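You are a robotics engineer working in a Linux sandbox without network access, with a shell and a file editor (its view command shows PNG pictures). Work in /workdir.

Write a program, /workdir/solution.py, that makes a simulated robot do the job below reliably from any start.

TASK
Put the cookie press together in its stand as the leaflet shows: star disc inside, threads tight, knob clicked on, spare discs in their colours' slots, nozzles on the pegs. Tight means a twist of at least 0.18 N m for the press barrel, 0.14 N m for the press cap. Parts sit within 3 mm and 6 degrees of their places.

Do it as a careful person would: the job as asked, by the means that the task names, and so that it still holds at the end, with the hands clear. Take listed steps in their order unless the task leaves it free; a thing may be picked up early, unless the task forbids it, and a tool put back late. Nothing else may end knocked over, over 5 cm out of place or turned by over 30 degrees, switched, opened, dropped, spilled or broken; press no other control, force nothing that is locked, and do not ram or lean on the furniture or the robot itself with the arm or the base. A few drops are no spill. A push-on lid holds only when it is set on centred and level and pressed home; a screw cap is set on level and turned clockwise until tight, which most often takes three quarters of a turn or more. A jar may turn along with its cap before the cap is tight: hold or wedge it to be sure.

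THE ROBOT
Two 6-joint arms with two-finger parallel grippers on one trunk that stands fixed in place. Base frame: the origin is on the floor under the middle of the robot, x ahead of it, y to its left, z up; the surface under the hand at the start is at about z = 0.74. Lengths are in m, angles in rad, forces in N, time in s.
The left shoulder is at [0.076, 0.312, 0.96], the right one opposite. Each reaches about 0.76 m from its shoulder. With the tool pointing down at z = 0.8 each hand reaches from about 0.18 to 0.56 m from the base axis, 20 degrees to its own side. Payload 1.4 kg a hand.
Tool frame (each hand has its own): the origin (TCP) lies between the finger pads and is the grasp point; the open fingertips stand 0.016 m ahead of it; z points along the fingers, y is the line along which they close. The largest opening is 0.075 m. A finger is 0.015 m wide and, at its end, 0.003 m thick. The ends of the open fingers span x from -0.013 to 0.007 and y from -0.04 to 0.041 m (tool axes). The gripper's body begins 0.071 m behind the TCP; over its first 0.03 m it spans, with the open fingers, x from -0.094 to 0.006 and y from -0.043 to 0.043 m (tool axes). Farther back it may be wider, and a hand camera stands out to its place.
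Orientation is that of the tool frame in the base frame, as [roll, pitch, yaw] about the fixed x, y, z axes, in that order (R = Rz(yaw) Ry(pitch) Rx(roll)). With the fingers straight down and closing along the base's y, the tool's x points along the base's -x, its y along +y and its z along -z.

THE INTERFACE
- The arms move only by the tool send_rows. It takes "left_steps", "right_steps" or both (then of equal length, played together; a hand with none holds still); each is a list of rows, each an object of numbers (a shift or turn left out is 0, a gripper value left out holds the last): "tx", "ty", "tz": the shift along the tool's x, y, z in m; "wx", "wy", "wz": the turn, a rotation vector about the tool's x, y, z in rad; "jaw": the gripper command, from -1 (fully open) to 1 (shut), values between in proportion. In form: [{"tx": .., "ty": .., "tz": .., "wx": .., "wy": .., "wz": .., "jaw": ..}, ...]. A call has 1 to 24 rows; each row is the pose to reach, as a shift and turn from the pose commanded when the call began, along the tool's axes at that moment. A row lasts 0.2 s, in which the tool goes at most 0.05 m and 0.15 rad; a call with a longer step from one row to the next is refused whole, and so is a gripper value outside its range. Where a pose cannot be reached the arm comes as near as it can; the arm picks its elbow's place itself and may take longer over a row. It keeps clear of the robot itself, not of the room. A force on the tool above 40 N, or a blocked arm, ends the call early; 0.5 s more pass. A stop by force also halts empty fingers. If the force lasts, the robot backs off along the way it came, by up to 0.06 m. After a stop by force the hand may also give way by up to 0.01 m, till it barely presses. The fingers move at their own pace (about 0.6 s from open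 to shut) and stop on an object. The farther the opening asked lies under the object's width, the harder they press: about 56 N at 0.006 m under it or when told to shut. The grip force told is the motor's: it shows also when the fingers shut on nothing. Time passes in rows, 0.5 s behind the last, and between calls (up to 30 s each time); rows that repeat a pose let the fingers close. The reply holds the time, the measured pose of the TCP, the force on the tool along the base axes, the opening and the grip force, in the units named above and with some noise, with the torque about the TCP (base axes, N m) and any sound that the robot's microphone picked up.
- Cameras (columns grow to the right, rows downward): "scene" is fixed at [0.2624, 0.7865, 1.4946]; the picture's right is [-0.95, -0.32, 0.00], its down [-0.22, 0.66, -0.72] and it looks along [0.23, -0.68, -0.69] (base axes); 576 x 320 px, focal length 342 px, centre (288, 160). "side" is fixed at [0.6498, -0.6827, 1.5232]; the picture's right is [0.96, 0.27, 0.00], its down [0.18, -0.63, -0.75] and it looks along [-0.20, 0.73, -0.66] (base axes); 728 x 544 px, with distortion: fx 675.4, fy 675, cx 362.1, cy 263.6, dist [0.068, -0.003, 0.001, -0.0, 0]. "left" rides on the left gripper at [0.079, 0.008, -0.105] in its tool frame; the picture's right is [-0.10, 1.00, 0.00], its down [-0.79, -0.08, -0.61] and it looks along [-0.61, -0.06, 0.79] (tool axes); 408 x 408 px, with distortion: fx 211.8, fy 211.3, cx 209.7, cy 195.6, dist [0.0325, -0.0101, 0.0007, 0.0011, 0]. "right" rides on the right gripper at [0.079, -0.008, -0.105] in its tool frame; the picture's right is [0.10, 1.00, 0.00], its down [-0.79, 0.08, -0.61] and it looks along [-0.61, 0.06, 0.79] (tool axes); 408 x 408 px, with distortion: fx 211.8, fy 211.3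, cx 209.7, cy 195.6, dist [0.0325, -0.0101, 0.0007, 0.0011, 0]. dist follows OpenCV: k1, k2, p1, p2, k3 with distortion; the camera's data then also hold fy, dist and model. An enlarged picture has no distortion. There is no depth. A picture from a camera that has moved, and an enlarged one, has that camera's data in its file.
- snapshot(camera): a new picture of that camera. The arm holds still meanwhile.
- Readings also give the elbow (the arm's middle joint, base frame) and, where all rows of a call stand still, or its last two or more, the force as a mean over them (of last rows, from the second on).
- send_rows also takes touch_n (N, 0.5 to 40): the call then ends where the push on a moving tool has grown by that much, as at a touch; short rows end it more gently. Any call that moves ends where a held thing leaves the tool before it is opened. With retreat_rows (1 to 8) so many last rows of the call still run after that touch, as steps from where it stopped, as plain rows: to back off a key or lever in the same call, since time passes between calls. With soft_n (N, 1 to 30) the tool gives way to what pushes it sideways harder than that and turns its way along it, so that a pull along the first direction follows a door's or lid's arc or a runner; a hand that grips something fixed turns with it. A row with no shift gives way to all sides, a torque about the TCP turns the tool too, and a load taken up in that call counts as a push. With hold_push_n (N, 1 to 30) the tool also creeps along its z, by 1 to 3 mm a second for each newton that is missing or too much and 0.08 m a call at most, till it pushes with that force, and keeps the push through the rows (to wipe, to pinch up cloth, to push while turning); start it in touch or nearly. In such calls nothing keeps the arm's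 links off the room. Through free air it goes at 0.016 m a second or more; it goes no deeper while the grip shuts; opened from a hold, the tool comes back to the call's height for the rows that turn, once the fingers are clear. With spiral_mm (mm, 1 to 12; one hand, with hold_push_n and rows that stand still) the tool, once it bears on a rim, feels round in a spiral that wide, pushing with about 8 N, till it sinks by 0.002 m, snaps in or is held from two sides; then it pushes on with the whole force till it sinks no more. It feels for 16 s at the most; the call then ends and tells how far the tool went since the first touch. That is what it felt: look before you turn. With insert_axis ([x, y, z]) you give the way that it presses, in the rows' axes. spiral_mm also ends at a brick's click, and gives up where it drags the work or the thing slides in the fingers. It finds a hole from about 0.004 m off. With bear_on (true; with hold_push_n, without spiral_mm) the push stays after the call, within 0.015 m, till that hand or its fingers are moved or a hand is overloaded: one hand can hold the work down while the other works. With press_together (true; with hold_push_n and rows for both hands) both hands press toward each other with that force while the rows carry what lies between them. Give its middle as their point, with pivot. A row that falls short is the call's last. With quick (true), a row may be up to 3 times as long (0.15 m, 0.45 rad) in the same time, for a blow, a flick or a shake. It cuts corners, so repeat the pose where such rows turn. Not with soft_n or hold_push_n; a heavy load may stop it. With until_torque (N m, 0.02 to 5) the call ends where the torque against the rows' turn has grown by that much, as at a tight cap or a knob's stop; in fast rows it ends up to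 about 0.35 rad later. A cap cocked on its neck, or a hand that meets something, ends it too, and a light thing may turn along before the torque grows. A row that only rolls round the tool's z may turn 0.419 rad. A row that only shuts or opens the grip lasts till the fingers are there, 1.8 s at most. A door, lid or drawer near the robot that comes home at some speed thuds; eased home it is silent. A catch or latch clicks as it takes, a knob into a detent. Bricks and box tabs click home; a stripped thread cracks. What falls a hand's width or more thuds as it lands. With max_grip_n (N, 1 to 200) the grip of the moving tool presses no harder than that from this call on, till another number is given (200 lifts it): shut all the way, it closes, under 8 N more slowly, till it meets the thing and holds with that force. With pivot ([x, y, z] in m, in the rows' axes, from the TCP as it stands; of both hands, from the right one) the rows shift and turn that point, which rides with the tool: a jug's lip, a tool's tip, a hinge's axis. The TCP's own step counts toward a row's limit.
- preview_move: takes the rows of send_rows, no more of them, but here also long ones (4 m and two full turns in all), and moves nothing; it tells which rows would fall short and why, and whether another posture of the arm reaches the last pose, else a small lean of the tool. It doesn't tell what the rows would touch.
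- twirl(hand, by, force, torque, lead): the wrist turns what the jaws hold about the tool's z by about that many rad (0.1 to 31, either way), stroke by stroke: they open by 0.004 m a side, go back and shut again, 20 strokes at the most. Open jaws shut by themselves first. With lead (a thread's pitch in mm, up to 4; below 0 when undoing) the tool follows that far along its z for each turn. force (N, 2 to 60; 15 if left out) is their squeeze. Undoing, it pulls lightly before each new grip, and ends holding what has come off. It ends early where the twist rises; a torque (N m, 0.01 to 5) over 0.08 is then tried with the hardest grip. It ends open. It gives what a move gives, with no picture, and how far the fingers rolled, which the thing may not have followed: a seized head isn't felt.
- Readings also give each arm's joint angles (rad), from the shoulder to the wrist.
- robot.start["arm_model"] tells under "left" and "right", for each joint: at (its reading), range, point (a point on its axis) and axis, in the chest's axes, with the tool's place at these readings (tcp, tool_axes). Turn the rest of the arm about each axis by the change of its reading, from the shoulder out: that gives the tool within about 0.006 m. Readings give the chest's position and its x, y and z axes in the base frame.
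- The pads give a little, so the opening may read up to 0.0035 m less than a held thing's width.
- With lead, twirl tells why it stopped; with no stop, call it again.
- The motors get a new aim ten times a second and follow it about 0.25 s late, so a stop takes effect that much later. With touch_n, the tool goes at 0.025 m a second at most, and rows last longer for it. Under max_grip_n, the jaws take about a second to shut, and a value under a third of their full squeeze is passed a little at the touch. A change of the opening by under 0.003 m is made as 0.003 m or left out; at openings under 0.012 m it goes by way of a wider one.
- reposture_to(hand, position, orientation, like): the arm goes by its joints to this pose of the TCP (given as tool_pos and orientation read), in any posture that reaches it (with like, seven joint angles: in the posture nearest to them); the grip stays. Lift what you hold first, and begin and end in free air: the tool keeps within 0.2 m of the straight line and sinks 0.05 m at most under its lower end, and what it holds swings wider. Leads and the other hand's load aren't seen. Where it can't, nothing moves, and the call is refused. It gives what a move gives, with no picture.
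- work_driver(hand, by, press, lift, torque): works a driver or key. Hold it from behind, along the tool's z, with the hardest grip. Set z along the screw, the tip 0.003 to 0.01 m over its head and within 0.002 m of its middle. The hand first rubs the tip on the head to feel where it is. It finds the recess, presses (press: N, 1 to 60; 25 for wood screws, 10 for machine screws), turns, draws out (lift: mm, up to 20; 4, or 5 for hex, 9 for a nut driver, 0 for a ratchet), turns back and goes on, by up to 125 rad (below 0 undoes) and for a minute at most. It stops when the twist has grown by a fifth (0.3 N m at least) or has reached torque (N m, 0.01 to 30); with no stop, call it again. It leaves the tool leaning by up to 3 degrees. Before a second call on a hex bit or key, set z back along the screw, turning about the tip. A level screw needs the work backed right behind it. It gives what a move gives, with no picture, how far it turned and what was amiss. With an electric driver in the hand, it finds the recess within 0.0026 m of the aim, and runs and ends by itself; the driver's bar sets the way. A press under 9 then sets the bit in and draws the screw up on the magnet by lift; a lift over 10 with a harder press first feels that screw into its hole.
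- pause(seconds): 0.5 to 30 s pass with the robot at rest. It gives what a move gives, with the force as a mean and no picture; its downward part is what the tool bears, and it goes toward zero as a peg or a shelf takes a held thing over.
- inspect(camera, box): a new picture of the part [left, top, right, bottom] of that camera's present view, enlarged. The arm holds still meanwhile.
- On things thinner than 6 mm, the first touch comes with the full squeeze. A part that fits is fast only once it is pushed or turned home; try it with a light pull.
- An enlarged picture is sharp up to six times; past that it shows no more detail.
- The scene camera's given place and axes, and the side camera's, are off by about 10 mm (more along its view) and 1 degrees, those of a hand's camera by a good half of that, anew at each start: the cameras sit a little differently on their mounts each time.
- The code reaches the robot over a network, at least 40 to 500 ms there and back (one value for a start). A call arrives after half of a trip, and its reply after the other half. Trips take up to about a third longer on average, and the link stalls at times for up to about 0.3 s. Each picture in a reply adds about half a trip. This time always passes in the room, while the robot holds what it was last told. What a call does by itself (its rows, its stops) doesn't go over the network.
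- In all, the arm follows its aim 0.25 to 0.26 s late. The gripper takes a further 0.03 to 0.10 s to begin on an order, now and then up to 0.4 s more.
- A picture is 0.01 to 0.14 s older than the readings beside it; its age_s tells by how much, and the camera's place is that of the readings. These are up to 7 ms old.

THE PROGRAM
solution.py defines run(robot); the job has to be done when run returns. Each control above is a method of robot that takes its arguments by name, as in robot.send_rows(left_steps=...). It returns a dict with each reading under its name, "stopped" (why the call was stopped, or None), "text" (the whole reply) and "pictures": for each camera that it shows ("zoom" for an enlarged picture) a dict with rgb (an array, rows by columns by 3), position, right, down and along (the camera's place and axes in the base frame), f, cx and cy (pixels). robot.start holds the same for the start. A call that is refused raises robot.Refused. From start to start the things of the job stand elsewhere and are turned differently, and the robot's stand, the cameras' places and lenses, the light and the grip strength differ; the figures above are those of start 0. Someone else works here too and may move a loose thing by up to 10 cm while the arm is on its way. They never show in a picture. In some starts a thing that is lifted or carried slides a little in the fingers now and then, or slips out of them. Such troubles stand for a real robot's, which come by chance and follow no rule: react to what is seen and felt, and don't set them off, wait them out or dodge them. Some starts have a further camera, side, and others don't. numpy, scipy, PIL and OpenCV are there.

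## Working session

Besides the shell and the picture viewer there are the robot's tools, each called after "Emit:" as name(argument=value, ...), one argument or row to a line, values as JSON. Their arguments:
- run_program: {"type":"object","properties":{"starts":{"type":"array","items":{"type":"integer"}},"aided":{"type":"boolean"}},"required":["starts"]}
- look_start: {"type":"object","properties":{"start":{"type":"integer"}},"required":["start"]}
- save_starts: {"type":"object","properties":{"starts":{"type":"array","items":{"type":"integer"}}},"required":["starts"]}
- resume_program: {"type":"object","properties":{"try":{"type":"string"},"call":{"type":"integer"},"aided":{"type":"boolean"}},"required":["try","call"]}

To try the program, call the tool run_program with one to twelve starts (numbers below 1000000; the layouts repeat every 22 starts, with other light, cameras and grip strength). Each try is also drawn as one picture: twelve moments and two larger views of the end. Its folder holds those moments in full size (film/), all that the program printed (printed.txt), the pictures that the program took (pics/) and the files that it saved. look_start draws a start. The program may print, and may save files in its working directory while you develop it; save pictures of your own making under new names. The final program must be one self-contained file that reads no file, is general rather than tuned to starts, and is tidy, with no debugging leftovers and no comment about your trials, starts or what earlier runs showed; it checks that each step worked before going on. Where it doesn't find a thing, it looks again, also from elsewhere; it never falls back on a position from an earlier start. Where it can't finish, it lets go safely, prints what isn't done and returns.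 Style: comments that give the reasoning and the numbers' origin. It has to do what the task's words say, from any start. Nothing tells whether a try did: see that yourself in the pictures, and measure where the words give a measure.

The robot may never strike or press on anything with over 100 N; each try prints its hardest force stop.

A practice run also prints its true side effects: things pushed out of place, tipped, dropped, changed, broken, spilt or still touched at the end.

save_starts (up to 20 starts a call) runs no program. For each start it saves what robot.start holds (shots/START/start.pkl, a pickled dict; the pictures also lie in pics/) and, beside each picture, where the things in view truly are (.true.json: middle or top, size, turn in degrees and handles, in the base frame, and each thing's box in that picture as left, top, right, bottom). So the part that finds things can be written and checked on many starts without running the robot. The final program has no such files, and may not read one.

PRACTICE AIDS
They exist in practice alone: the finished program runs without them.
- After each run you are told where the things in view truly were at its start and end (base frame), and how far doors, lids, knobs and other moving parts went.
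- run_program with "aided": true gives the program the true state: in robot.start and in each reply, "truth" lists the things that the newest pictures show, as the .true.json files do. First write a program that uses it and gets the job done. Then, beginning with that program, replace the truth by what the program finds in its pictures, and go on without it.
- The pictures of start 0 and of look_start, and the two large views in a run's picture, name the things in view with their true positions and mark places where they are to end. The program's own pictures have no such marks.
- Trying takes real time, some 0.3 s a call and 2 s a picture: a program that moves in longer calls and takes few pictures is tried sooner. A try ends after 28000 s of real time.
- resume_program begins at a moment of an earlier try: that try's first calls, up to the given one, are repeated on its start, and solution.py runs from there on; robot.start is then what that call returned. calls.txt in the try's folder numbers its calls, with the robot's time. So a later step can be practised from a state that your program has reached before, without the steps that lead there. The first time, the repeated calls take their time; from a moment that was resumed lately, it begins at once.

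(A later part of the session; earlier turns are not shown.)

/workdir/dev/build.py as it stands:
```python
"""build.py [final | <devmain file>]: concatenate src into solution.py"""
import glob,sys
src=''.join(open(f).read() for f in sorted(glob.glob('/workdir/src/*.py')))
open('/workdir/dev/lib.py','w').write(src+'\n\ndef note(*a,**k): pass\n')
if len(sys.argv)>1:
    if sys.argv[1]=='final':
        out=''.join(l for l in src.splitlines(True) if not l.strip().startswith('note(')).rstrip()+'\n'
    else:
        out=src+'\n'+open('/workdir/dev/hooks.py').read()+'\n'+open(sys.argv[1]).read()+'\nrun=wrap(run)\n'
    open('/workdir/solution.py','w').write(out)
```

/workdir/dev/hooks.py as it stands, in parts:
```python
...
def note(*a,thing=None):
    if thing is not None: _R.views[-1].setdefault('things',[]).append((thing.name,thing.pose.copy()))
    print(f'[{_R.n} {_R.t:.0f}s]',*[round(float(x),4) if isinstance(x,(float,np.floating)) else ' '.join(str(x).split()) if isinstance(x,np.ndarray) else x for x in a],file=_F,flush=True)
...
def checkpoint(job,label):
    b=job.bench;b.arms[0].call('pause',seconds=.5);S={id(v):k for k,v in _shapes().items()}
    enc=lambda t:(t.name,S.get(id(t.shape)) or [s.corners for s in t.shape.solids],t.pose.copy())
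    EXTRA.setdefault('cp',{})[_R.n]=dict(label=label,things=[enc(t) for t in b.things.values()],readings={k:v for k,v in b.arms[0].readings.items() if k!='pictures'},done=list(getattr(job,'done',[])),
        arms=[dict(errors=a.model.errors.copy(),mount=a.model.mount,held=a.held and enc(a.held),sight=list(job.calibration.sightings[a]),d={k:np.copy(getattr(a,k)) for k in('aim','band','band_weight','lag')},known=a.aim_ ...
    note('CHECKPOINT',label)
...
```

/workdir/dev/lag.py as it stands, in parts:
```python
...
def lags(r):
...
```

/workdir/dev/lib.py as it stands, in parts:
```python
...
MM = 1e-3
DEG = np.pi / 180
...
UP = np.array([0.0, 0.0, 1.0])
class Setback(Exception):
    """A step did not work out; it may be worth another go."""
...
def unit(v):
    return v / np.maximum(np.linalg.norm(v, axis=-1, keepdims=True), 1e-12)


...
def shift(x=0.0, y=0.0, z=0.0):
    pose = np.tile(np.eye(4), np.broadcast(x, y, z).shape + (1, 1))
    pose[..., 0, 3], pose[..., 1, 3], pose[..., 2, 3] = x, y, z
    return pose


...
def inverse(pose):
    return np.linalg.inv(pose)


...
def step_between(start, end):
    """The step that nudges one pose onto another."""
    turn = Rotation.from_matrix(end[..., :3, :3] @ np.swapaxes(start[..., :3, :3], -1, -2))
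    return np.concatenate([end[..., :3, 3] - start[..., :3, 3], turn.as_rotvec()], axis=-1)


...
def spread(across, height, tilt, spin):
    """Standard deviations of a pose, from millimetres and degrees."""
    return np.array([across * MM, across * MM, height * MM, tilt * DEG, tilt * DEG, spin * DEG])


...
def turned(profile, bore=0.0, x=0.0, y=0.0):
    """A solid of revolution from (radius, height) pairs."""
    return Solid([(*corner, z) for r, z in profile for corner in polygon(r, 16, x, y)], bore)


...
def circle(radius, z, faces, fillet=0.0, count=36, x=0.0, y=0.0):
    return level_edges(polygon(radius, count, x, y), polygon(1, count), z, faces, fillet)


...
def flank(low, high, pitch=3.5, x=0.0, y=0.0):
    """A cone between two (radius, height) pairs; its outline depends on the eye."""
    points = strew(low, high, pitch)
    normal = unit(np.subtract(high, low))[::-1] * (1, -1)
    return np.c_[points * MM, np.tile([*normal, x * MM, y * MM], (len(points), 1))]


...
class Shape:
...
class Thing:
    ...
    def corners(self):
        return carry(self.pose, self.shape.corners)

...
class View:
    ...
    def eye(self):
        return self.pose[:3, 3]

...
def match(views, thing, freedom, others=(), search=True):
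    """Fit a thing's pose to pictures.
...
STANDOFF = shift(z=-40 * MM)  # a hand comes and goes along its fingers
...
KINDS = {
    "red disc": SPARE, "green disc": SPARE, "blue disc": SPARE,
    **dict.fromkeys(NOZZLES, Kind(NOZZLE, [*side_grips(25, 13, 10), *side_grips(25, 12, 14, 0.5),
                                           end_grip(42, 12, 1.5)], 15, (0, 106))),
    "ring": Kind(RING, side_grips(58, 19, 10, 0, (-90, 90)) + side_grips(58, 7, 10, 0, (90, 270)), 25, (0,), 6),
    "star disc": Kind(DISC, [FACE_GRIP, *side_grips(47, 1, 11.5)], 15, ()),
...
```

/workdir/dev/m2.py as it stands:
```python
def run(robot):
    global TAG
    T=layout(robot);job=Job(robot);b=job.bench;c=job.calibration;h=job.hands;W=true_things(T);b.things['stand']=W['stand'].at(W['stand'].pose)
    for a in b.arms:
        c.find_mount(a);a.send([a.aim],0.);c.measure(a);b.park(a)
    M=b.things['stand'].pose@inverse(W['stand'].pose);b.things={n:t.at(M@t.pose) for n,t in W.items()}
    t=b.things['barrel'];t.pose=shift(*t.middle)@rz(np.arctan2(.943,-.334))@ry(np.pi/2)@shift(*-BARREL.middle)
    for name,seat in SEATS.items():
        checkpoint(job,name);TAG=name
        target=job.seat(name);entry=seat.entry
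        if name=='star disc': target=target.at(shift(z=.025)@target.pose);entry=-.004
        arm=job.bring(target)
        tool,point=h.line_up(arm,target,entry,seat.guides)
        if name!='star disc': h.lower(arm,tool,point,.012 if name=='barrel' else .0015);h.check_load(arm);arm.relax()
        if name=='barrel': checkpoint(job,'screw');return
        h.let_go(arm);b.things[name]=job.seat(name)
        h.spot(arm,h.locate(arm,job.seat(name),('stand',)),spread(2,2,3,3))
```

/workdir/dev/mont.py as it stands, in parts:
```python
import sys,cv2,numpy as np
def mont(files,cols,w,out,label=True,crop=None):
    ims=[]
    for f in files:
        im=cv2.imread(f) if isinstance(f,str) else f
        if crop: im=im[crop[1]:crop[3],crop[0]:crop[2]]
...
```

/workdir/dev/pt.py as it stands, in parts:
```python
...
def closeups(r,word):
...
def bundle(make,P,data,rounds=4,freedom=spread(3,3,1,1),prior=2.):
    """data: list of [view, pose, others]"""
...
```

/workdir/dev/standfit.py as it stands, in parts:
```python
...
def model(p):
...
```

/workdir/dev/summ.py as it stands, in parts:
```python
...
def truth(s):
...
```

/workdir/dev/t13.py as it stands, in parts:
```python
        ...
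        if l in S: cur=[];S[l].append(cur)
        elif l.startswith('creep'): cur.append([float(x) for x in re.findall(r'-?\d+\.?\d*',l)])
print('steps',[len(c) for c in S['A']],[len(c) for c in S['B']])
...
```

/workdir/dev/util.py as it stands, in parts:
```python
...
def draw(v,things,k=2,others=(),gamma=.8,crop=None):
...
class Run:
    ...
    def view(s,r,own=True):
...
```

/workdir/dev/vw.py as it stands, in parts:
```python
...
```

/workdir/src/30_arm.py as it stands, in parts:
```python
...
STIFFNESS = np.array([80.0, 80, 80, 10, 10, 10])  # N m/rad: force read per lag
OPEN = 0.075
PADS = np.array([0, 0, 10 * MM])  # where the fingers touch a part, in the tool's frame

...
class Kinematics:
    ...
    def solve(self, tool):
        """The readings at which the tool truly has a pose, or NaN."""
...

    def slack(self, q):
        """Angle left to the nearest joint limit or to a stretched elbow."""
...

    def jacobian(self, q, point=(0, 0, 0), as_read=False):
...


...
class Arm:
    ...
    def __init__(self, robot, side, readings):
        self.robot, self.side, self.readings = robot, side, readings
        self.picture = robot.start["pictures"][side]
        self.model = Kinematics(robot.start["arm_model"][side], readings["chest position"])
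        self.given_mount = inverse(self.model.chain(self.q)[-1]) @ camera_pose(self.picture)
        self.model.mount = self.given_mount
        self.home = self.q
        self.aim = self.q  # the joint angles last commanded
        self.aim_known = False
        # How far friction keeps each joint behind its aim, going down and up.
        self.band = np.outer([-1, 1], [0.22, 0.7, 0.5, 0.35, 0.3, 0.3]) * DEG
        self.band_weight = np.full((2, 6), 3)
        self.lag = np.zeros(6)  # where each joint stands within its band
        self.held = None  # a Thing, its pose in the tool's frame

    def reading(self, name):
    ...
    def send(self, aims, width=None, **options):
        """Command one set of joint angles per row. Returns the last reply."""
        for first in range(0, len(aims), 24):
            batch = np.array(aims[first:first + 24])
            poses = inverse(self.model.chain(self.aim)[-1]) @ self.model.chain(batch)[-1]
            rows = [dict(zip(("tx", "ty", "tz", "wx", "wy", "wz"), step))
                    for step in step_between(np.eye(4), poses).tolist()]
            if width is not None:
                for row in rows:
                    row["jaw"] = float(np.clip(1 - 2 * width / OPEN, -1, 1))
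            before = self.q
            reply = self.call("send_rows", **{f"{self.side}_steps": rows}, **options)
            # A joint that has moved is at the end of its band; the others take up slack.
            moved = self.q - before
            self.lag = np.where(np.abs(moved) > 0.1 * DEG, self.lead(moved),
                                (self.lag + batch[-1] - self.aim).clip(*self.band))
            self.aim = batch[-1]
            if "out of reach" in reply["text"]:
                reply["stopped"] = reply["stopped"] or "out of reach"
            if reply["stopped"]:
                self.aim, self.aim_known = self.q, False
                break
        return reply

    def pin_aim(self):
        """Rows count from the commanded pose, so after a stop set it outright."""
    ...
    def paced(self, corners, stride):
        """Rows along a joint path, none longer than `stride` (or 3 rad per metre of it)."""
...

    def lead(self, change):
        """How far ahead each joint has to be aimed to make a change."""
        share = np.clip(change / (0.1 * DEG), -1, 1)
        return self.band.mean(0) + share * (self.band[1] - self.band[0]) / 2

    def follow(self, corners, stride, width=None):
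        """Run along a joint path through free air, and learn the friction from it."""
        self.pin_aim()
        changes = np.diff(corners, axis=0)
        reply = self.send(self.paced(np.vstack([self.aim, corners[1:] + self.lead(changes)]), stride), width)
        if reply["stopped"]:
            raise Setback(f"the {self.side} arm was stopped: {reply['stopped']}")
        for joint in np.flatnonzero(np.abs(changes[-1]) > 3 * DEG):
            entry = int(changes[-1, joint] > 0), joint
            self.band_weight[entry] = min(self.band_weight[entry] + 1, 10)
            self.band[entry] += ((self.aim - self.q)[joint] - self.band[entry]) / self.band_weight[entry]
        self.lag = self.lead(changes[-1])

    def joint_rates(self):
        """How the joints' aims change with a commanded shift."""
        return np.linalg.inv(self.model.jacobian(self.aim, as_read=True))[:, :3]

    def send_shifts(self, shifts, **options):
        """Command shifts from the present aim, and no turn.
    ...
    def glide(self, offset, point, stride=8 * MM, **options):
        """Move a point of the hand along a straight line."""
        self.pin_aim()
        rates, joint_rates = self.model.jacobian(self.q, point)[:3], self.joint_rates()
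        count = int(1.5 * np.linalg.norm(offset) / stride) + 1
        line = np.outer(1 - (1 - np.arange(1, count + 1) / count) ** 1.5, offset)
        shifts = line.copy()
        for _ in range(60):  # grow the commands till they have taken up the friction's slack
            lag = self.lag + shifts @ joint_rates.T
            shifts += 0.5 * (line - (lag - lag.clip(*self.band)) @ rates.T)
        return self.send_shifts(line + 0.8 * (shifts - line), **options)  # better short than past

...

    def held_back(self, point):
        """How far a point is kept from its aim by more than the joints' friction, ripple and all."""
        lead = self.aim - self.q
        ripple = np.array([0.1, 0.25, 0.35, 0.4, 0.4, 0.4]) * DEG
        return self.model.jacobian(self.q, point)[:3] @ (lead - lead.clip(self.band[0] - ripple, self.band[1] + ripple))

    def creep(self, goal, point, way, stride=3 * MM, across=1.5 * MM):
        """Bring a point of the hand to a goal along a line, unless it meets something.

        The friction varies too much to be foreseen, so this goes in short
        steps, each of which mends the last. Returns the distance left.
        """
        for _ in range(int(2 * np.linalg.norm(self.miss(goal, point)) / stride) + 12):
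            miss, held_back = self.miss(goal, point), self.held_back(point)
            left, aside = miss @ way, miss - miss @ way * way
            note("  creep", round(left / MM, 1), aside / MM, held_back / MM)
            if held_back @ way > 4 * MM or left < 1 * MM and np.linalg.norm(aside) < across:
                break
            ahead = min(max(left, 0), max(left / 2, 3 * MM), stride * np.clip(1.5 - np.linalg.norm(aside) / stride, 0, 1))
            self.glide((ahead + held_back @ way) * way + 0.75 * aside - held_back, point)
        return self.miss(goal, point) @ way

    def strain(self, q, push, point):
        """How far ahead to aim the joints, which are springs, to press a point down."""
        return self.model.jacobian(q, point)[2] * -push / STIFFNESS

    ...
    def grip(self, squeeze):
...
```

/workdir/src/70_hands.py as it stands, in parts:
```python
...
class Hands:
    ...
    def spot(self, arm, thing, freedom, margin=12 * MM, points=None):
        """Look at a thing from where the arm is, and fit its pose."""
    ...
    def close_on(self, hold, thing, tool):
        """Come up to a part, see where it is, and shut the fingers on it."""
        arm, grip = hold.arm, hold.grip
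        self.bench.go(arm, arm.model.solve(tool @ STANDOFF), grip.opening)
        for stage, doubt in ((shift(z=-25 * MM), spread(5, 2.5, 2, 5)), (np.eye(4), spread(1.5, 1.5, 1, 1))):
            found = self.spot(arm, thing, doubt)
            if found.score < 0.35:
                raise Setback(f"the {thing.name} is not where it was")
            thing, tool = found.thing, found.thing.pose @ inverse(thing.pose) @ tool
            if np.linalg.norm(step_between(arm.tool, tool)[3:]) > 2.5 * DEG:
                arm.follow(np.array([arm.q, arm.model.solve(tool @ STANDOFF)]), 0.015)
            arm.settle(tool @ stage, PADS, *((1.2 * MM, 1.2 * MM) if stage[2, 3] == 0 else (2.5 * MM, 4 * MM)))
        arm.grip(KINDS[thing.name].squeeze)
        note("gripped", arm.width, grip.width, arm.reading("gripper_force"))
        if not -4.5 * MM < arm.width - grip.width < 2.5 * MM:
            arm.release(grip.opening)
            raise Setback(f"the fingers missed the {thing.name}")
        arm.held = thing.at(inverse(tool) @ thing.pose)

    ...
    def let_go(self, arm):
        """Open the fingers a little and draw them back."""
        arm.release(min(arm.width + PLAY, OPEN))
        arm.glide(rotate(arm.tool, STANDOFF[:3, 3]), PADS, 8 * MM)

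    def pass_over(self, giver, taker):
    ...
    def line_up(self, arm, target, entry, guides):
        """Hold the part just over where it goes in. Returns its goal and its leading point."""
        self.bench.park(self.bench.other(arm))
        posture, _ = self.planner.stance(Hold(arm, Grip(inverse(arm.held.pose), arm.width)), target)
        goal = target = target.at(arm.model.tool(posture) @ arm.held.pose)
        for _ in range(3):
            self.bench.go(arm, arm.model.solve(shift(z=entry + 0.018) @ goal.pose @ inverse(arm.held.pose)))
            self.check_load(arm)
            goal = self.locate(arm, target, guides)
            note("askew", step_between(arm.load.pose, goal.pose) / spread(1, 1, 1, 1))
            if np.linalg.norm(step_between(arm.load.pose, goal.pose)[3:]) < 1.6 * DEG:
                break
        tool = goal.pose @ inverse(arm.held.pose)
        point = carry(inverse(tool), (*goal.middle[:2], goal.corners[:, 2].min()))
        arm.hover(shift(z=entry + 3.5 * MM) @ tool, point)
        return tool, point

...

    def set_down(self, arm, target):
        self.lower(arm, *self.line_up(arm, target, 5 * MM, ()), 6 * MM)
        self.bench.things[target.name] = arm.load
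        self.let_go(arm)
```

```bash
cd /workdir/dev; cat > t16.py <<'E'
from lag import *
np.set_printoptions(precision=2,suppress=True)
for run in ((21,2),(21,1),(19,2)):
    E=lags(Run(run))
    for side in('left','right'):
        es=[e for e in E if e['side']==side];Q=np.array([e['q'] for e in es])/DEG;L=np.array([e['aim'] for e in es])/DEG-Q;D=np.diff(Q,axis=0);L=L[1:];big=np.abs(D).max(1)>5
        out=[]
        for j in range(6):
            last=None;w=[];same=[]
            for d,l,b in zip(D[:,j],L[:,j],big):
                if b: last=None
                elif abs(d)>.1:
                    if last: (w if last[0]*d<0 else same).append((l-last[1])*np.sign(d))
                    last=(d,l)
            B=[L[big&(D[:,j]*s>3),j] for s in(1,-1)]
            out.append(f'{np.mean(w):.2f}~{np.std(w):.2f}({len(w)}) s{np.std(same):.2f} L{B[0].mean()-B[1].mean():.2f}' if w else '-')
        print(run,side[0],' | '.join(out))
E
python3 t16.py 2>/dev/null
```

```text
(21, 2) l 0.21~0.05(39) s0.06 L0.49 | 1.22~0.00(1) s0.11 L1.41 | 0.92~0.19(16) s0.16 L0.90 | 0.42~0.16(10) s0.16 L0.55 | - | 0.38~0.11(22) s0.09 L0.53
(21, 2) r 0.22~0.09(64) s0.07 L0.52 | 1.34~0.02(2) s0.19 L1.41 | 0.92~0.30(23) s0.22 L0.91 | 0.52~0.19(12) s0.13 L0.53 | 0.10~0.10(21) s0.03 L0.84 | 0.28~0.09(35) s0.10 L0.61
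(21, 1) l 0.19~0.07(37) s0.09 L0.52 | 0.81~0.00(1) s0.15 L1.04 | 0.91~0.18(13) s0.20 L0.36 | 0.74~0.06(4) s0.19 L0.46 | 0.13~0.03(9) s0.10 L0.81 | 0.28~0.14(25) s0.09 L0.36
(21, 1) r 0.24~0.05(42) s0.09 L0.34 | 1.10~0.01(2) s0.18 L0.44 | 0.79~0.23(24) s0.19 L0.36 | 0.45~0.22(19) s0.15 L-0.06 | 0.21~0.12(18) s0.20 L0.67 | 0.25~0.08(25) s0.07 L0.86
(19, 2) l - | - | - | - | - | -
(19, 2) r 0.23~0.03(4) s0.39 L0.38 | -0.29~0.50(2) s0.62 L0.91 | 0.63~0.93(4) s0.21 L0.75 | -0.25~0.60(3) s0.66 L0.52 | -0.11~0.00(1) s0.08 L0.58 | 0.22~0.14(4) s0.16 L0.60
```

```bash
cd /workdir/dev; cat > t17.py <<'E'
from lag import *
np.set_printoptions(precision=2,suppress=True)
for run in ((16,3),(16,5),(16,7),(16,13),(18,1),(18,4),(17,2)):
    E=lags(Run(run))
    for side in('left','right'):
        es=[e for e in E if e['side']==side];Q=np.array([e['q'] for e in es])/DEG;L=np.array([e['aim'] for e in es])/DEG-Q;D=np.diff(Q,axis=0);L=L[1:]
        print(run,side[0],'+',np.array([np.median(L[D[:,j]>1,j]) for j in range(6)]),'-',np.array([np.median(L[D[:,j]<-1,j]) for j in range(6)]),'max',L.max(0),'min',L.min(0))
E
python3 t17.py 2>/dev/null; grep -B3 -A3 "creep 5.5" ../runs/021*/log.txt | head -20
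```

```text
(16, 3) l + [0.21 0.38 0.2  0.2  0.34 0.31] - [-0.12 -0.5  -0.38 -0.24 -0.24 -0.37] max [0.48 0.94 0.78 0.58 0.66 0.48] min [-0.3  -0.91 -0.81 -0.82 -0.53 -0.75]
(16, 3) r + [0.2  0.55 0.33 0.3  0.32 0.5 ] - [-0.15 -0.65 -0.44 -0.28 -0.35 -0.25] max [0.32 1.02 0.78 0.64 0.5  0.56] min [-0.35 -1.15 -0.84 -0.77 -0.52 -0.77]
(16, 5) l + [0.22 0.52 0.35 0.29 0.32 0.3 ] - [-0.24 -0.61 -0.3  -0.25 -0.41 -0.29] max [0.34 1.22 0.58 0.73 0.67 0.55] min [-0.44 -0.85 -0.92 -0.53 -0.66 -0.59]
(16, 5) r + [0.26 0.41 0.29 0.18 0.43 0.43] - [-0.19 -0.54 -0.34 -0.29 -0.14 -0.43] max [0.33 0.94 0.67 0.62 0.63 0.81] min [-0.38 -0.98 -1.29 -0.74 -0.77 -0.58]
(16, 7) l + [0.24 0.32 0.25 0.21 0.35 0.22] - [-0.3  -0.28 -0.38 -0.34 -0.42 -0.39] max [0.46 1.17 0.84 0.66 0.64 1.02] min [-0.44 -0.93 -0.86 -0.78 -0.68 -0.64]
(16, 7) r + [0.25 0.48 0.26 0.21 0.49 0.37] - [-0.21 -0.52 -0.36 -0.16 -0.35 -0.35] max [0.51 0.82 0.63 0.63 0.65 0.64] min [-0.41 -0.96 -0.99 -0.68 -0.57 -0.72]
(16, 13) l + [0.21 0.46 0.35 0.06 0.44 0.33] - [-0.14 -0.74 -0.3  -0.24 -0.35 -0.21] max [0.35 0.85 0.76 0.43 0.64 0.66] min [-0.38 -1.14 -0.64 -0.67 -0.61 -0.5 ]
(16, 13) r + [0.15 0.6  0.09 0.36 0.22 0.1 ] - [-0.2  -0.45 -0.38 -0.2  -0.34 -0.27] max [0.3  0.97 0.48 0.59 0.88 0.67] min [-0.41 -0.8  -0.99 -0.72 -0.63 -0.64]
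(18, 1) l + [0.22 0.8  0.5  0.65 0.21 0.24] - [-0.19 -0.76 -1.11 -0.67 -0.24 -0.15] max [0.52 1.39 1.23 1.27 0.57 0.51] min [-0.39 -1.12 -1.59 -1.08 -0.49 -0.28]
(18, 1) r + [0.26 0.83 0.41 0.37 0.3  0.37] - [-0.25 -0.92 -0.76 -0.51 -0.44 -0.27] max [0.47 1.12 1.43 0.93 0.7  0.6 ] min [-0.34 -1.11 -0.96 -1.18 -0.48 -0.51]
(18, 4) l + [0.23 0.57 0.38 0.18 0.43 0.33] - [-0.26 -0.85 -0.37 -0.19 -0.42 -0.31] max [0.31 1.26 0.9  0.67 0.62 0.58] min [-0.31 -1.09 -0.79 -0.81 -0.77 -0.51]
(18, 4) r + [0.21 0.65 0.44 0.38 0.28 0.17] - [-0.22 -0.95 -0.35 -0.55 -0.33 -0.43] max [0.35 1.34 0.93 0.76 0.56 0.45] min [-0.35 -1.13 -0.82 -1.03 -0.58 -0.55]
(17, 2) l + [0.18 0.51 0.17 0.31 0.25 0.4 ] - [-0.26 -0.37 -0.38 -0.33 -0.45 -0.28] max [0.49 1.37 0.53 0.72 0.41 0.63] min [-0.36 -0.99 -0.64 -0.88 -0.63 -0.43]
(17, 2) r + [0.23 0.78 0.33 0.38 0.34 0.29] - [-0.22 -0.63 -0.49 -0.28 -0.36 -0.21] max [0.49 1.45 0.99 0.67 0.5  0.66] min [-0.36 -1.13 -1.1  -0.8  -0.72 -0.82]
../runs/021_start1/log.txt-[18 22s] A
../runs/021_start1/log.txt-[18 22s]   creep 18.5 [-1.5 0.1 0. ] [-0.3 -0.9 0. ]
../runs/021_start1/log.txt-[19 23s]   creep 9.3 [ 0.3 -1.7 0. ] [0. 0. 0.]
../runs/021_start1/log.txt:[20 24s]   creep 5.5 [0.5 0.8 0. ] [0. 0. 0.]
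../runs/021_start1/log.txt-[21 25s]   creep 3.1 [-0.4 -0.1 0. ] [0. 0. 0.]
../runs/021_start1/log.txt-[22 26s]   creep -2.6 [-0. 0.8 0. ] [0. 0. 0.]
../runs/021_start1/log.txt-[22 26s] B
--
../runs/021_start1/log.txt-[46 54s] A
../runs/021_start1/log.txt-[46 54s]   creep 16.4 [-1.7 -3.1 0. ] [-0.3 -0.7 0. ]
../runs/021_start1/log.txt-[47 56s]   creep 12.4 [-1.9 -1.2 0. ] [-1.2 -0.5 -3. ]
../runs/021_start1/log.txt:[48 57s]   creep 5.5 [-1.1 -0.1 0. ] [-0.9 0.3 -4.1]
../runs/021_start1/log.txt-[48 57s] B
../runs/021_start1/log.txt-[48 57s]   creep 25.5 [-1.1 -0.1 0. ] [-0.9 0.3 -4.1]
../runs/021_start1/log.txt-[49 60s] A
```

```bash
cd /workdir; python3 - <<'E'
p='src/30_arm.py';s=open(p).read()
s=s.replace('''OPEN = 0.075
''','''# How far friction keeps each moving joint behind its aim: as a rule, and at most.
FRICTION = np.array([0.11, 0.62, 0.45, 0.27, 0.2, 0.2]) * DEG
MOST_FRICTION = np.array([0.45, 1.2, 1.1, 0.9, 0.7, 0.7]) * DEG
OPEN = 0.075
''')
s=s.replace('''        # How far friction keeps each joint behind its aim, going down and up.
        self.band = np.outer([-1, 1], [0.22, 0.7, 0.5, 0.35, 0.3, 0.3]) * DEG
        self.band_weight = np.full((2, 6), 3)
        self.lag = np.zeros(6)  # where each joint stands within its band
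''','''        self.lag = np.zeros(6)  # where each joint stands within its friction's slack
''')
s=s.replace('''            # A joint that has moved is at the end of its band; the others take up slack.
            moved = self.q - before
            self.lag = np.where(np.abs(moved) > 0.1 * DEG, self.lead(moved),
                                (self.lag + batch[-1] - self.aim).clip(*self.band))
''','''            # A joint that has moved has no slack left; the others have taken some up.
            moved = self.q - before
            self.lag = np.where(np.abs(moved) > 0.2 * FRICTION + 0.03 * DEG, np.sign(moved),
                                self.lag + batch[-1] - self.aim).clip(-FRICTION, FRICTION)
''')
a=s.index('    def lead(');b=s.index('    def joint_rates(')
s=s[:a]+'''    def follow(self, corners, stride, width=None):
        """Run along a joint path through free air."""
        self.pin_aim()
        leads = (np.diff(corners, axis=0) / (0.1 * DEG)).clip(-1, 1) * FRICTION
        reply = self.send(self.paced(np.vstack([self.aim, corners[1:] + leads]), stride), width)
        if reply["stopped"]:
            raise Setback(f"the {self.side} arm was stopped: {reply['stopped']}")
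        self.lag = leads[-1]

'''+s[b:]
s=s.replace("lag.clip(*self.band)","lag.clip(-FRICTION, FRICTION)")
a=s.index('    def held_back(');b=s.index('    def strain(')
s=s[:a]+'''    def held_back(self, point):
        """How far something other than the joints' friction keeps a point from its aim."""
        lead = self.aim - self.q
        return self.model.jacobian(self.q, point)[:3] @ (lead - lead.clip(-MOST_FRICTION, MOST_FRICTION))

    def creep(self, goal, point, way, stride=3 * MM, across=1.5 * MM):
        """Bring a point of the hand to a goal along a line, unless it meets something.

        The friction varies too much to be foreseen, so this goes in short
        steps, each of which mends the last. Returns the distance left.
        """
        left = np.inf
        for _ in range(int(2 * np.linalg.norm(self.miss(goal, point)) / stride) + 12):
            miss, held_back = self.miss(goal, point), self.held_back(point)
            gained, left = left - miss @ way, miss @ way
            aside = miss - left * way
            off = np.linalg.norm(aside)
            note("  creep", round(left / MM, 1), aside / MM, held_back / MM)
            if held_back @ way > (3 * MM if gained < 0.6 * MM else 9 * MM) or left < 1 * MM and off < across:
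                break
            ahead = min(max(left, 0), max(left / 2, 3 * MM), stride * np.clip(1.5 - off / stride, 0, 1))
            self.glide((ahead + held_back @ way) * way + 0.7 * unit(aside) * max(off - across / 4, 0) - held_back, point)
        return self.miss(goal, point) @ way

'''+s[b:]
open(p,'w').write(s)

p='src/70_hands.py';s=open(p).read()
a=s.index("        for stage, doubt in");b=s.index("        arm.grip(KINDS")
s=s[:a]+'''        for stage, doubt in ((shift(z=-25 * MM), spread(5, 2.5, 2, 5)), (np.eye(4), spread(1.5, 1.5, 1, 1))):
            found = self.spot(arm, thing, doubt)
            if found.score < 0.35:
                raise Setback(f"the {thing.name} is not where it was")
            thing, tool = found.thing, found.thing.pose @ inverse(thing.pose) @ tool
            if np.linalg.norm(step_between(arm.tool, tool)[3:]) > 2.5 * DEG:
                arm.follow(np.array([arm.q, arm.model.solve(tool @ STANDOFF)]), 0.015)
            if arm.creep(tool @ stage, PADS, tool[:3, 2], 8 * MM if stage[2, 3] else 4 * MM) > 4 * MM:
                raise Setback(f"the fingers met something at the {thing.name}")
'''+s[b:]
a=s.index("        arm.hover(");b=s.index("    def set_down")
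s=s[:a]+'''        arm.creep(shift(z=entry + 3 * MM) @ tool, point, -UP, 8 * MM, 1 * MM)
        return tool, point

    def lower(self, arm, tool, point, within=1.5 * MM):
        """Lower the part till it bears; where it catches on a rim, feel round for the way in."""
        for radius in (0, 5 * MM, 9 * MM):
            if radius:
                angles = np.arange(1, 25) * np.pi / 3.5
                sway = np.c_[np.cos(angles), np.sin(angles)] * radius * np.sin(np.linspace(0.2, np.pi, 24))[:, None]
                arm.send_shifts(np.c_[sway, np.zeros(24)])
                note("wiggled", -arm.miss(tool, point) / MM, arm.reading("wrist_force"))
            left = arm.creep(shift(z=-6 * MM) @ tool, point, -UP, 3 * MM, 2 * MM) - 6 * MM
            note("lowered", -arm.miss(tool, point) / MM, arm.reading("wrist_force"))
            if left < within:
                return
        raise Setback(f"the {arm.held.name} does not go in")

'''+s[b:]
s=s.replace("PADS, 8 * MM)\n","PADS)\n")
open(p,'w').write(s)
p='dev/hooks.py';s=open(p).read()
s=s.replace("('aim','band','band_weight','lag')","('aim','lag')");open(p,'w').write(s)
p='dev/m2.py';s=open(p).read()
s=s.replace("        checkpoint(job,name)","        if 'nozzle' in name or name in('red disc','blue disc'): continue\n        checkpoint(job,name)");open(p,'w').write(s)
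E
cat > dev/lg.py <<'E'
"""lg.py run start [from [to]]: the log, creeps condensed"""
import sys,re,glob,numpy as np
f=glob.glob(f'/workdir/runs/{int(sys.argv[1]):03d}_start{sys.argv[2]}')[:1] or glob.glob(f'/workdir/runs/{int(sys.argv[1]):03d}_*');a=int(sys.argv[3]) if len(sys.argv)>3 else 0;b=int(sys.argv[4]) if len(sys.argv)>4 else 1e9
cur=[];n=0
def flush():
    if cur: A=np.array(cur);o=np.linalg.norm(A[:,1:4],axis=1);print(f'      creep x{len(A)} {A[0,0]:.0f}->{A[-1,0]:.1f} aside max {o[1:].max(initial=0):.1f} end {o[-1]:.1f} held {np.linalg.norm(A[-1,4:]):.1f}');cur.clear()
for l in open(f[0]+'/log.txt'):
    m=re.match(r'\[(\d+) \d+s\] *(.*)',l);last=n
    if m: n=int(m[1])
    if not a<=n<=b: continue
    if m and m[2].startswith('creep'):
        if n==last: flush()
        cur.append([float(x) for x in re.findall(r'-?\d+\.?\d*',m[2])])
    else: flush();print(re.sub(r'(\.\d\d)\d+',r'\1',l.rstrip())[:230])
flush()
E
python3 dev/build.py dev/m2.py
```

```text
(no output)
```

Emit:
run_program(
  starts=[2],
  aided=true,
)

```text
start 2: the program ran to its end; ended at 295 s after 231 calls; force stops 0; side effects: press barrel is still touched; picture: runs/022_start2/film.png
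truly, at the start (base frame, m): cookie press stand middle [0.438, 0.05, 0.756], turned 15.0 degrees; six-sided press ring middle [0.473, 0.301, 0.76], turned 95.0 degrees; star disc middle [0.451, -0.26, 0.761], turned 102.0 degrees; heart disc middle [0.501, -0.264, 0.773], turned 82.0 degrees; flower disc middle [0.58, -0.275, 0.773], turned 82.0 degrees; bar disc middle [0.541, -0.269, 0.773], turned 82.0 degrees; press plunger middle [0.624, -0.146, 0.806], turned 73.0 degrees; icing nozzle middle [0.48, 0.369, 0.771], turned -22.0 degrees; icing nozzle middle [0.58, 0.34, 0.771], turned 65.0 degrees; icing nozzle middle [0.525, 0.404, 0.771], turned 83.0 degrees; press barrel middle [0.622, 0.409, 0.774], turned 163.0 degrees; press cap middle [0.583, 0.272, 0.758], turned -86.0 degrees; press knob middle [0.614, -0.302, 0.763], turned 90.0 degrees; plain drying board middle [0.537, 0.352, 0.745], turned -97.0 degrees; striped tea towel middle [0.57, -0.43, 0.763], its own corners [[0.57, -0.462, 0.741], [0.68, -0.37, 0.749], [0.567, -0.375, 0.779], [0.414, -0.519, 0.741]], 21% lying open; slotted drying board middle [0.528, -0.212, 0.752], turned -98.0 degrees
truly, at the end (base frame, m): cookie press stand middle [0.438, 0.05, 0.756], turned 15.0 degrees; six-sided press ring middle [0.438, 0.051, 0.768], turned 75.0 degrees; star disc middle [0.439, 0.051, 0.762], turned 56.0 degrees; heart disc middle [0.501, -0.264, 0.774], turned 82.0 degrees; flower disc middle [0.58, -0.275, 0.774], turned 82.0 degrees; bar disc middle [0.527, 0.04, 0.781], turned 14.0 degrees; press plunger middle [0.624, -0.146, 0.806], turned 73.0 degrees; icing nozzle middle [0.48, 0.369, 0.771], turned -22.0 degrees; icing nozzle middle [0.58, 0.34, 0.771], turned 66.0 degrees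; icing nozzle middle [0.525, 0.404, 0.771], turned 83.0 degrees; press barrel middle [0.438, 0.052, 0.812], turned 162.0 degrees; press cap middle [0.583, 0.272, 0.758], turned -86.0 degrees; press knob middle [0.614, -0.302, 0.763], turned 90.0 degrees; slotted drying board middle [0.528, -0.212, 0.752], turned -98.0 degrees; plain drying board middle [0.537, 0.352, 0.745], turned -97.0 degrees; cookie press leaflet middle [0.779, 0.064, 0.873], turned -92.0 degrees
```

```bash
cd /workdir; python3 dev/lg.py 22 2 56
```

```text
[57 122s] CHECKPOINT green disc
[57 122s] plan green disc 0.04 R2/180 (0.52,0.04,t90)
[59 125s] spot green disc 0.94 41 [ 2.6 -0.2 -0.1 -0. -0.3 0.8]
      creep x5 17->-0.6 aside max 1.9 end 1.2 held 0.0
[64 129s] spot green disc 0.93 39 [ 0. 0.1 0.2 -0. -0.1 0. ]
      creep x8 25->0.1 aside max 1.0 end 0.3 held 0.0
[73 138s] gripped 0.00 0.00 21.7
[75 139s] spot green disc 0.88 47 [-0.3 0.2 0.8 0.4 0.2 -0.1]
[75 139s] plan green disc 0.00 (0.52,0.04,t90)
[77 143s] spot green disc 0.86 46 [ 0.6 0.2 0.4 0.2 -0.5 -0.1]
[78 143s] spot stand 0.92 145 [ 0.9 1.4 0.6 -0.1 0.1 0. ]
[78 143s] askew [ 1.2 3.2 -27.4 0.1 -0. 0.2]
      creep x5 10->0.1 aside max 1.6 end 0.7 held 0.0
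      creep x17 23->3.4 aside max 4.3 end 4.2 held 6.2
[98 160s] lowered [ 3.6 2.2 -2.6] [-1.3 -2.8 3.1]
[99 160s] spot green disc 0.94 21 [-0.2 0.1 -0.4 0. 0.3 0.1]
[103 165s] spot stand 0.91 150 [ 0.8 1.7 0. -0.1 0.1 0. ]
[104 165s] spot green disc 0.82 44 [-0.4 1.1 -0.9 -0.3 -0.1 0.9]
[105 166s] CHECKPOINT ring
[105 166s] plan ring 0.04 L58/8 (0.42,0.05,t0)
[108 173s] spot ring 0.93 124 [-0.7 -1.1 -0.6 0.2 -0. 0.7]
      creep x5 16->-0.7 aside max 0.9 end 0.1 held 0.0
[113 177s] spot ring 0.92 121 [-0.5 -0.1 -0.1 0. 0. -0. ]
      creep x7 24->0.9 aside max 1.3 end 1.3 held 0.0
[121 185s] gripped 0.05 0.05 24.7
[123 187s] spot ring 0.89 115 [ 0.8 0.3 -0.8 0.2 0.2 0.5]
[123 187s] plan ring 0.03 (0.42,0.05,t0)
[125 190s] spot ring 0.90 116 [-0.1 0.6 -0.1 0. -0.3 0.2]
[126 190s] spot stand 0.82 127 [-0.1 -0.4 -0. 0. 0. -0. ]
[126 190s] askew [ 2. -1.9 -25.4 0. -0. -0.2]
      creep x7 14->-1.3 aside max 1.2 end 1.0 held 0.0
      creep x9 16->4.8 aside max 1.4 end 0.9 held 3.3
[140 202s] lowered [ 0.3 -0.8 -1.2] [ 1.8 -2.1 6.8]
[141 202s] spot ring 0.89 98 [-0.7 1.1 -0. 0.9 0.5 0. ]
[145 207s] spot stand 0.84 141 [ 0.6 0.4 1.2 -0. 0. 0. ]
[146 207s] spot ring 0.91 119 [ 0.2 0.5 -0.5 0.2 -0.3 0.3]
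[147 208s] CHECKPOINT star disc
[147 208s] plan star disc 0.07 R47/8 (0.42,0.05,t0)
[150 214s] spot star disc 0.91 68 [ 3. -0.9 -0.1 0. 0.2 0. ]
      creep x5 16->-0.3 aside max 1.7 end 0.6 held 0.0
[155 218s] spot star disc 0.89 68 [ 0.4 -0.4 -0.1 -0.1 -0.2 0. ]
      creep x9 25->-0.7 aside max 2.0 end 0.3 held 0.0
[165 228s] gripped 0.04 0.04 9.8
[167 230s] spot star disc 0.90 68 [-0.2 -0.1 -0.2 -0.8 0.4 -0. ]
[167 230s] plan star disc 0.06 (0.42,0.05,t0)
[169 233s] spot star disc 0.94 68 [-0.2 0.4 0.6 -0.4 -0.4 0. ]
[170 233s] spot stand 0.85 183 [-0.1 1.2 -0.6 -0.1 0.1 0.1]
[171 233s] spot ring 0.85 76 [ 0.1 0.5 -0.2 -0. 0. 0.1]
[171 233s] askew [ -0.1 1.8 -16.4 0.1 0.5 0.3]
      creep x5 17->-0.8 aside max 0.8 end 0.3 held 0.0
[178 240s] spot stand 0.85 165 [ 0.1 1.6 -0.5 -0.1 0.1 0.1]
[179 240s] spot star disc 0.0 0 [0. 0. 0. 0. 0. 0.]
[180 242s] CHECKPOINT barrel
[180 242s] plan barrel 0.15 L48/-52 (0.42,0.05,t0)
[183 251s] spot barrel 0.69 145 [-13.8 -7.9 0.7 -0.1 -0. 0.2]
      creep x5 21->-0.4 aside max 5.7 end 0.8 held 0.0
[188 255s] spot barrel 0.47 138 [-3.6 -1.9 0.4 0.4 0.1 1.1]
      creep x8 24->0.9 aside max 2.8 end 0.6 held 0.0
[197 263s] gripped 0.04 0.04 26.3
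[199 265s] spot barrel 0.73 124 [ 1.6 -1.9 3. -0.4 0.1 0.3]
[199 265s] plan barrel 0.06 (0.42,0.05,t0)
[201 271s] spot barrel 0.84 123 [ 1.4 2.3 -2.6 -0.2 -0.5 -0.5]
[202 271s] spot stand 0.80 154 [-1.9 1.8 -0.2 0. 0. -0. ]
[203 271s] spot ring 0.87 36 [-0.1 0.6 -0. -0. -0. 0. ]
[203 271s] askew [ -0.5 0.1 -23.8 0.5 -0.7 0.2]
      creep x26 6->8.2 aside max 3.5 end 1.8 held 3.7
[228 293s] lowered [ 1.2 -1.4 2.2] [-0.2 -0.2 2.7]
[229 293s] spot barrel 0.79 129 [-0.4 2.1 3. -0.5 0.8 -0.6]
[231 295s] CHECKPOINT screw
[231 295s] real 284 in calls 274
```

```bash
cd /workdir/dev; python3 vw.py 22 183 188 199 201 203 229; python3 - <<'E'
from util import *
r=Run(22)
for v in r.views:
    for t in v['truth'] or []:
        if 'barrel' in t['name']: print(v['n'],t['centre'],t['yaw'],t['tilt'],v['q']/DEG)
E
```

```text
1 [0.622, 0.409, 0.774] 163.0 90 [-29.676   4.754  97.13   78.     90.615 -29.615]
3 [0.622, 0.409, 0.774] 163.0 90 [-29.654   4.761  97.121  77.994  90.622 -29.625]
6 [0.622, 0.409, 0.774] 163.0 90 [ -13.399   -8.855  120.197   50.363   45.107 -108.035]
8 [0.622, 0.409, 0.774] 163.0 90 [ 15.848 -20.214 124.292  42.457  69.441  36.387]
10 [0.622, 0.409, 0.774] 163.0 90 [ 59.088 -26.13  150.46   12.615 124.487 112.776]
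12 [0.622, 0.409, 0.774] 163.0 90 [ 64.772  -0.289 132.087  21.627 127.875 -30.189]
14 [0.622, 0.409, 0.774] 163.0 90 [ 74.038  29.267  81.182  80.568 132.297  14.234]
16 [0.622, 0.409, 0.774] 163.0 90 [  63.488   34.213   65.822   76.853  120.622 -107.293]
19 [0.622, 0.409, 0.774] 163.0 90 [12.381 44.472 56.638 81.17  66.811 16.135]
21 [0.622, 0.409, 0.774] 163.0 90 [ 15.739  37.738  55.236  81.582  71.965 105.172]
23 [0.622, 0.409, 0.774] 163.0 90 [-39.448 -23.657 162.573  26.322  22.419  84.841]
26 [0.622, 0.409, 0.774] 163.0 90 [ 47.237 -59.068 158.495  29.927 100.144 -99.437]
28 [0.622, 0.409, 0.774] 163.0 90 [-36.906   5.583 102.762  71.661  90.546 -36.884]
30 [0.622, 0.409, 0.774] 163.0 90 [-36.899   5.572 102.771  71.654  90.547 -36.898]
33 [0.622, 0.409, 0.774] 163.0 90 [-1.261 27.489 89.446 75.028 46.752 72.004]
36 [0.622, 0.409, 0.774] 163.0 90 [ 22.495  38.237  62.843  76.11   54.688 -71.774]
38 [0.622, 0.409, 0.774] 163.0 90 [34.868 56.493 35.912 78.536 81.374 70.096]
40 [0.622, 0.409, 0.774] 163.0 90 [ 75.634  62.314  43.67   81.015 136.864  -8.495]
42 [0.622, 0.409, 0.774] 163.0 90 [  73.23    35.95    74.997   65.874  121.051 -107.638]
45 [0.622, 0.409, 0.774] 163.0 90 [ 72.941  24.801  77.797  63.872 126.378 108.19 ]
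48 [0.622, 0.409, 0.774] 163.0 90 [ 72.376  -9.709 117.352  45.147 124.215  -1.658]
50 [0.622, 0.409, 0.774] 163.0 90 [ 35.604 -22.759 135.606  30.244  80.83  109.205]
52 [0.622, 0.409, 0.774] 163.0 90 [  2.122 -27.88  161.904  -5.855  44.96   67.598]
55 [0.622, 0.409, 0.774] 163.0 90 [ 21.947 -33.13  151.965   9.571  63.357 -97.025]
59 [0.622, 0.409, 0.774] 163.0 90 [ -6.149  46.405  74.357  53.944  60.42  -80.198]
64 [0.622, 0.409, 0.774] 163.0 90 [ -4.856  46.88   76.727  49.832  60.385 -79.241]
75 [0.622, 0.409, 0.774] 163.0 90 [ -3.386  48.178  72.827  53.34   60.341 -77.55 ]
77 [0.622, 0.409, 0.774] 163.0 90 [ 42.058  41.202  94.695  -6.113 110.343  26.237]
78 [0.622, 0.409, 0.774] 163.0 90 [ 42.06   41.203  94.691  -6.109 110.347  26.234]
99 [0.622, 0.409, 0.774] 163.0 90 [ 42.697  44.897 100.143 -20.016 111.822  26.458]
103 [0.622, 0.409, 0.774] 163.0 90 [ 44.409  37.299 107.99  -19.112 112.799  27.482]
104 [0.622, 0.409, 0.774] 163.0 90 [ 44.399  37.235 108.001 -19.11  112.789  27.474]
108 [0.622, 0.409, 0.774] 163.0 90 [  1.152  37.327  91.087  41.088  87.965 -27.177]
113 [0.622, 0.409, 0.774] 163.0 90 [  1.743  38.238  93.925  36.755  88.024 -26.948]
123 [0.606, 0.403, 0.774] -160.0 90 [  2.086  39.545  90.914  40.011  88.027 -26.789]
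125 [0.606, 0.403, 0.774] -160.0 90 [ 35.486  47.027  75.657  46.353  88.72  -13.631]
126 [0.606, 0.403, 0.774] -160.0 90 [ 35.486  47.027  75.657  46.353  88.72  -13.631]
141 [0.606, 0.403, 0.774] -160.0 90 [ 35.604  49.089  78.424  40.623  88.818 -13.544]
145 [0.606, 0.403, 0.774] -160.0 90 [ 35.401  45.715  75.794  47.692  88.81  -13.645]
146 [0.606, 0.403, 0.774] -160.0 90 [ 35.401  45.711  75.799  47.686  88.809 -13.645]
150 [0.606, 0.403, 0.774] -160.0 90 [  5.362  32.159 101.43   34.899  90.053  10.703]
155 [0.606, 0.403, 0.774] -160.0 90 [  5.384  34.356 101.815  31.868  90.052  10.764]
167 [0.606, 0.403, 0.774] -160.0 90 [ 5.162 36.202 98.365 34.996 90.042 10.728]
169 [0.606, 0.403, 0.774] -160.0 90 [41.671 58.472 52.71  62.672 97.577 94.037]
170 [0.606, 0.403, 0.774] -160.0 90 [41.671 58.473 52.707 62.673 97.577 94.035]
171 [0.606, 0.403, 0.774] -160.0 90 [41.671 58.473 52.707 62.673 97.577 94.035]
178 [0.606, 0.403, 0.774] -160.0 90 [42.238 58.905 45.295 69.722 97.547 94.578]
179 [0.606, 0.403, 0.774] -160.0 90 [42.246 58.933 45.243 69.745 97.548 94.584]
183 [0.606, 0.403, 0.774] -160.0 90 [-22.568  65.264  43.879  58.957  53.408 -97.17 ]
188 [0.599, 0.396, 0.773] -165.0 90 [-21.132  62.586  53.3    53.174  53.41  -96.029]
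199 [0.603, 0.397, 0.804] -159.0 90 [-19.405  61.435  52.866  54.19   53.715 -93.552]
201 [0.439, 0.051, 0.832] 163.0 0 [ 55.609  54.089  76.556  58.77  141.034 -77.831]
202 [0.439, 0.051, 0.832] 163.0 0 [ 55.6    54.09   76.586  58.752 141.043 -77.828]
203 [0.439, 0.051, 0.832] 163.0 0 [ 55.6    54.09   76.586  58.752 141.043 -77.828]
229 [0.438, 0.052, 0.812] 162.0 1 [ 55.895  56.206  78.911  53.881 142.706 -77.867]
```

View /workdir/dev/m.png

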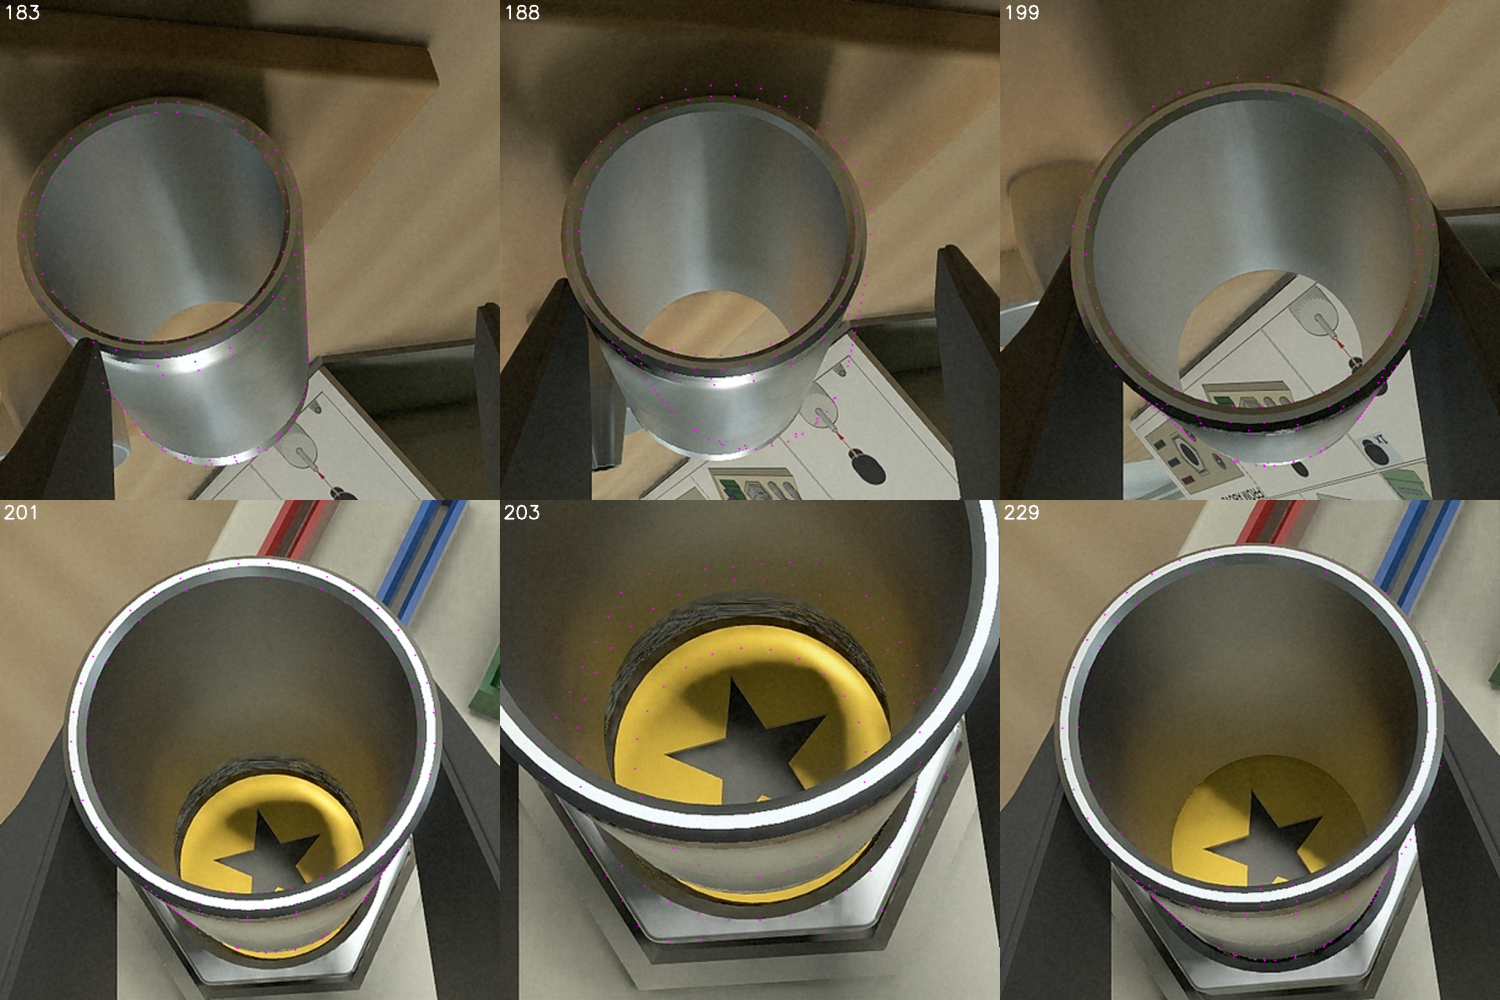

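```bash
cd /workdir/dev; cat > t18.py <<'E'
from pt import *
r=Run(22)
def make(ro,ri,zo,rb,zi,R):
    e=[]
    for z,s in((85,1),(0,-1)):
        f=lambda a,b:(a*s,b*s)
        e+=[circle(ro,z,f(45,90)),circle(ri,z,f(90,90)),circle(R,z-s*zo,f(0,45)),circle(rb,z-s*zi,f(135,135))]
    return Shape([turned([(23,0),(24,1.5),(24,83.5),(23,85)],bore=21.3)],e,[flank((R,8),(R,77),5)])
data=[]
for n in(183,199,201,229):
    v=r.view(n);data.append([v,v.rec['things'][0][1] if n in(183,201) else v.arm.tool@inverse(r.view(201).arm.tool)@r.byn[201]['things'][0][1],[]])
for k in(3,5,7):
    for vs,ths in closeups(Run((16,k)),'barrel'): data+=[[v,t.pose,[]] for v,t in zip(vs,ths)]
P=bundle(make,dict(ro=23.1,ri=22.1,zo=1.3,rb=21.2,zi=1.3,R=24),data,5,spread(1.5,1.5,1,1),.7)
ims=[cv2.resize(draw(d[0],[Thing('x',make(**P),d[1])],2),(750,750),interpolation=cv2.INTER_AREA) for d in data[2:5:2]];cv2.imwrite('m.png',np.hstack(ims))
for n,d in zip((199,201,229),data[1:]): print((inverse(r.view(n).arm.tool)@d[1])[:3,2:].T)
E
python3 t18.py
```

```text
3 press barrel 90 0.57 [0.61, 0.69] [-4.999  3.004  1.759] [ 1.499 -1.32  -0.037]
5 press barrel 103 0.55 [0.8, 0.69] [ 4.687 10.466  4.863] [-1.682  0.82  -1.435]
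7 press barrel 90 0.69 [0.79, 0.75] [2.533 5.07  1.164] [1.261 0.469 0.04 ]
0 0.808 1 0.824 2 0.83 3 0.832 4 0.834 {'ro': '23.02~0.06', 'ri': '21.93~0.06', 'zo': '1.01~0.07', 'rb': '20.96~0.06', 'zi': '1.08~0.09', 'R': '23.99~0.05'}
[[ 0.789 -0.014 -0.614]
 [-0.053  0.001  0.042]]
[[ 0.79  -0.013 -0.613]
 [-0.054  0.001  0.042]]
[[ 0.809 -0.021 -0.588]
 [-0.055  0.002  0.041]]
```

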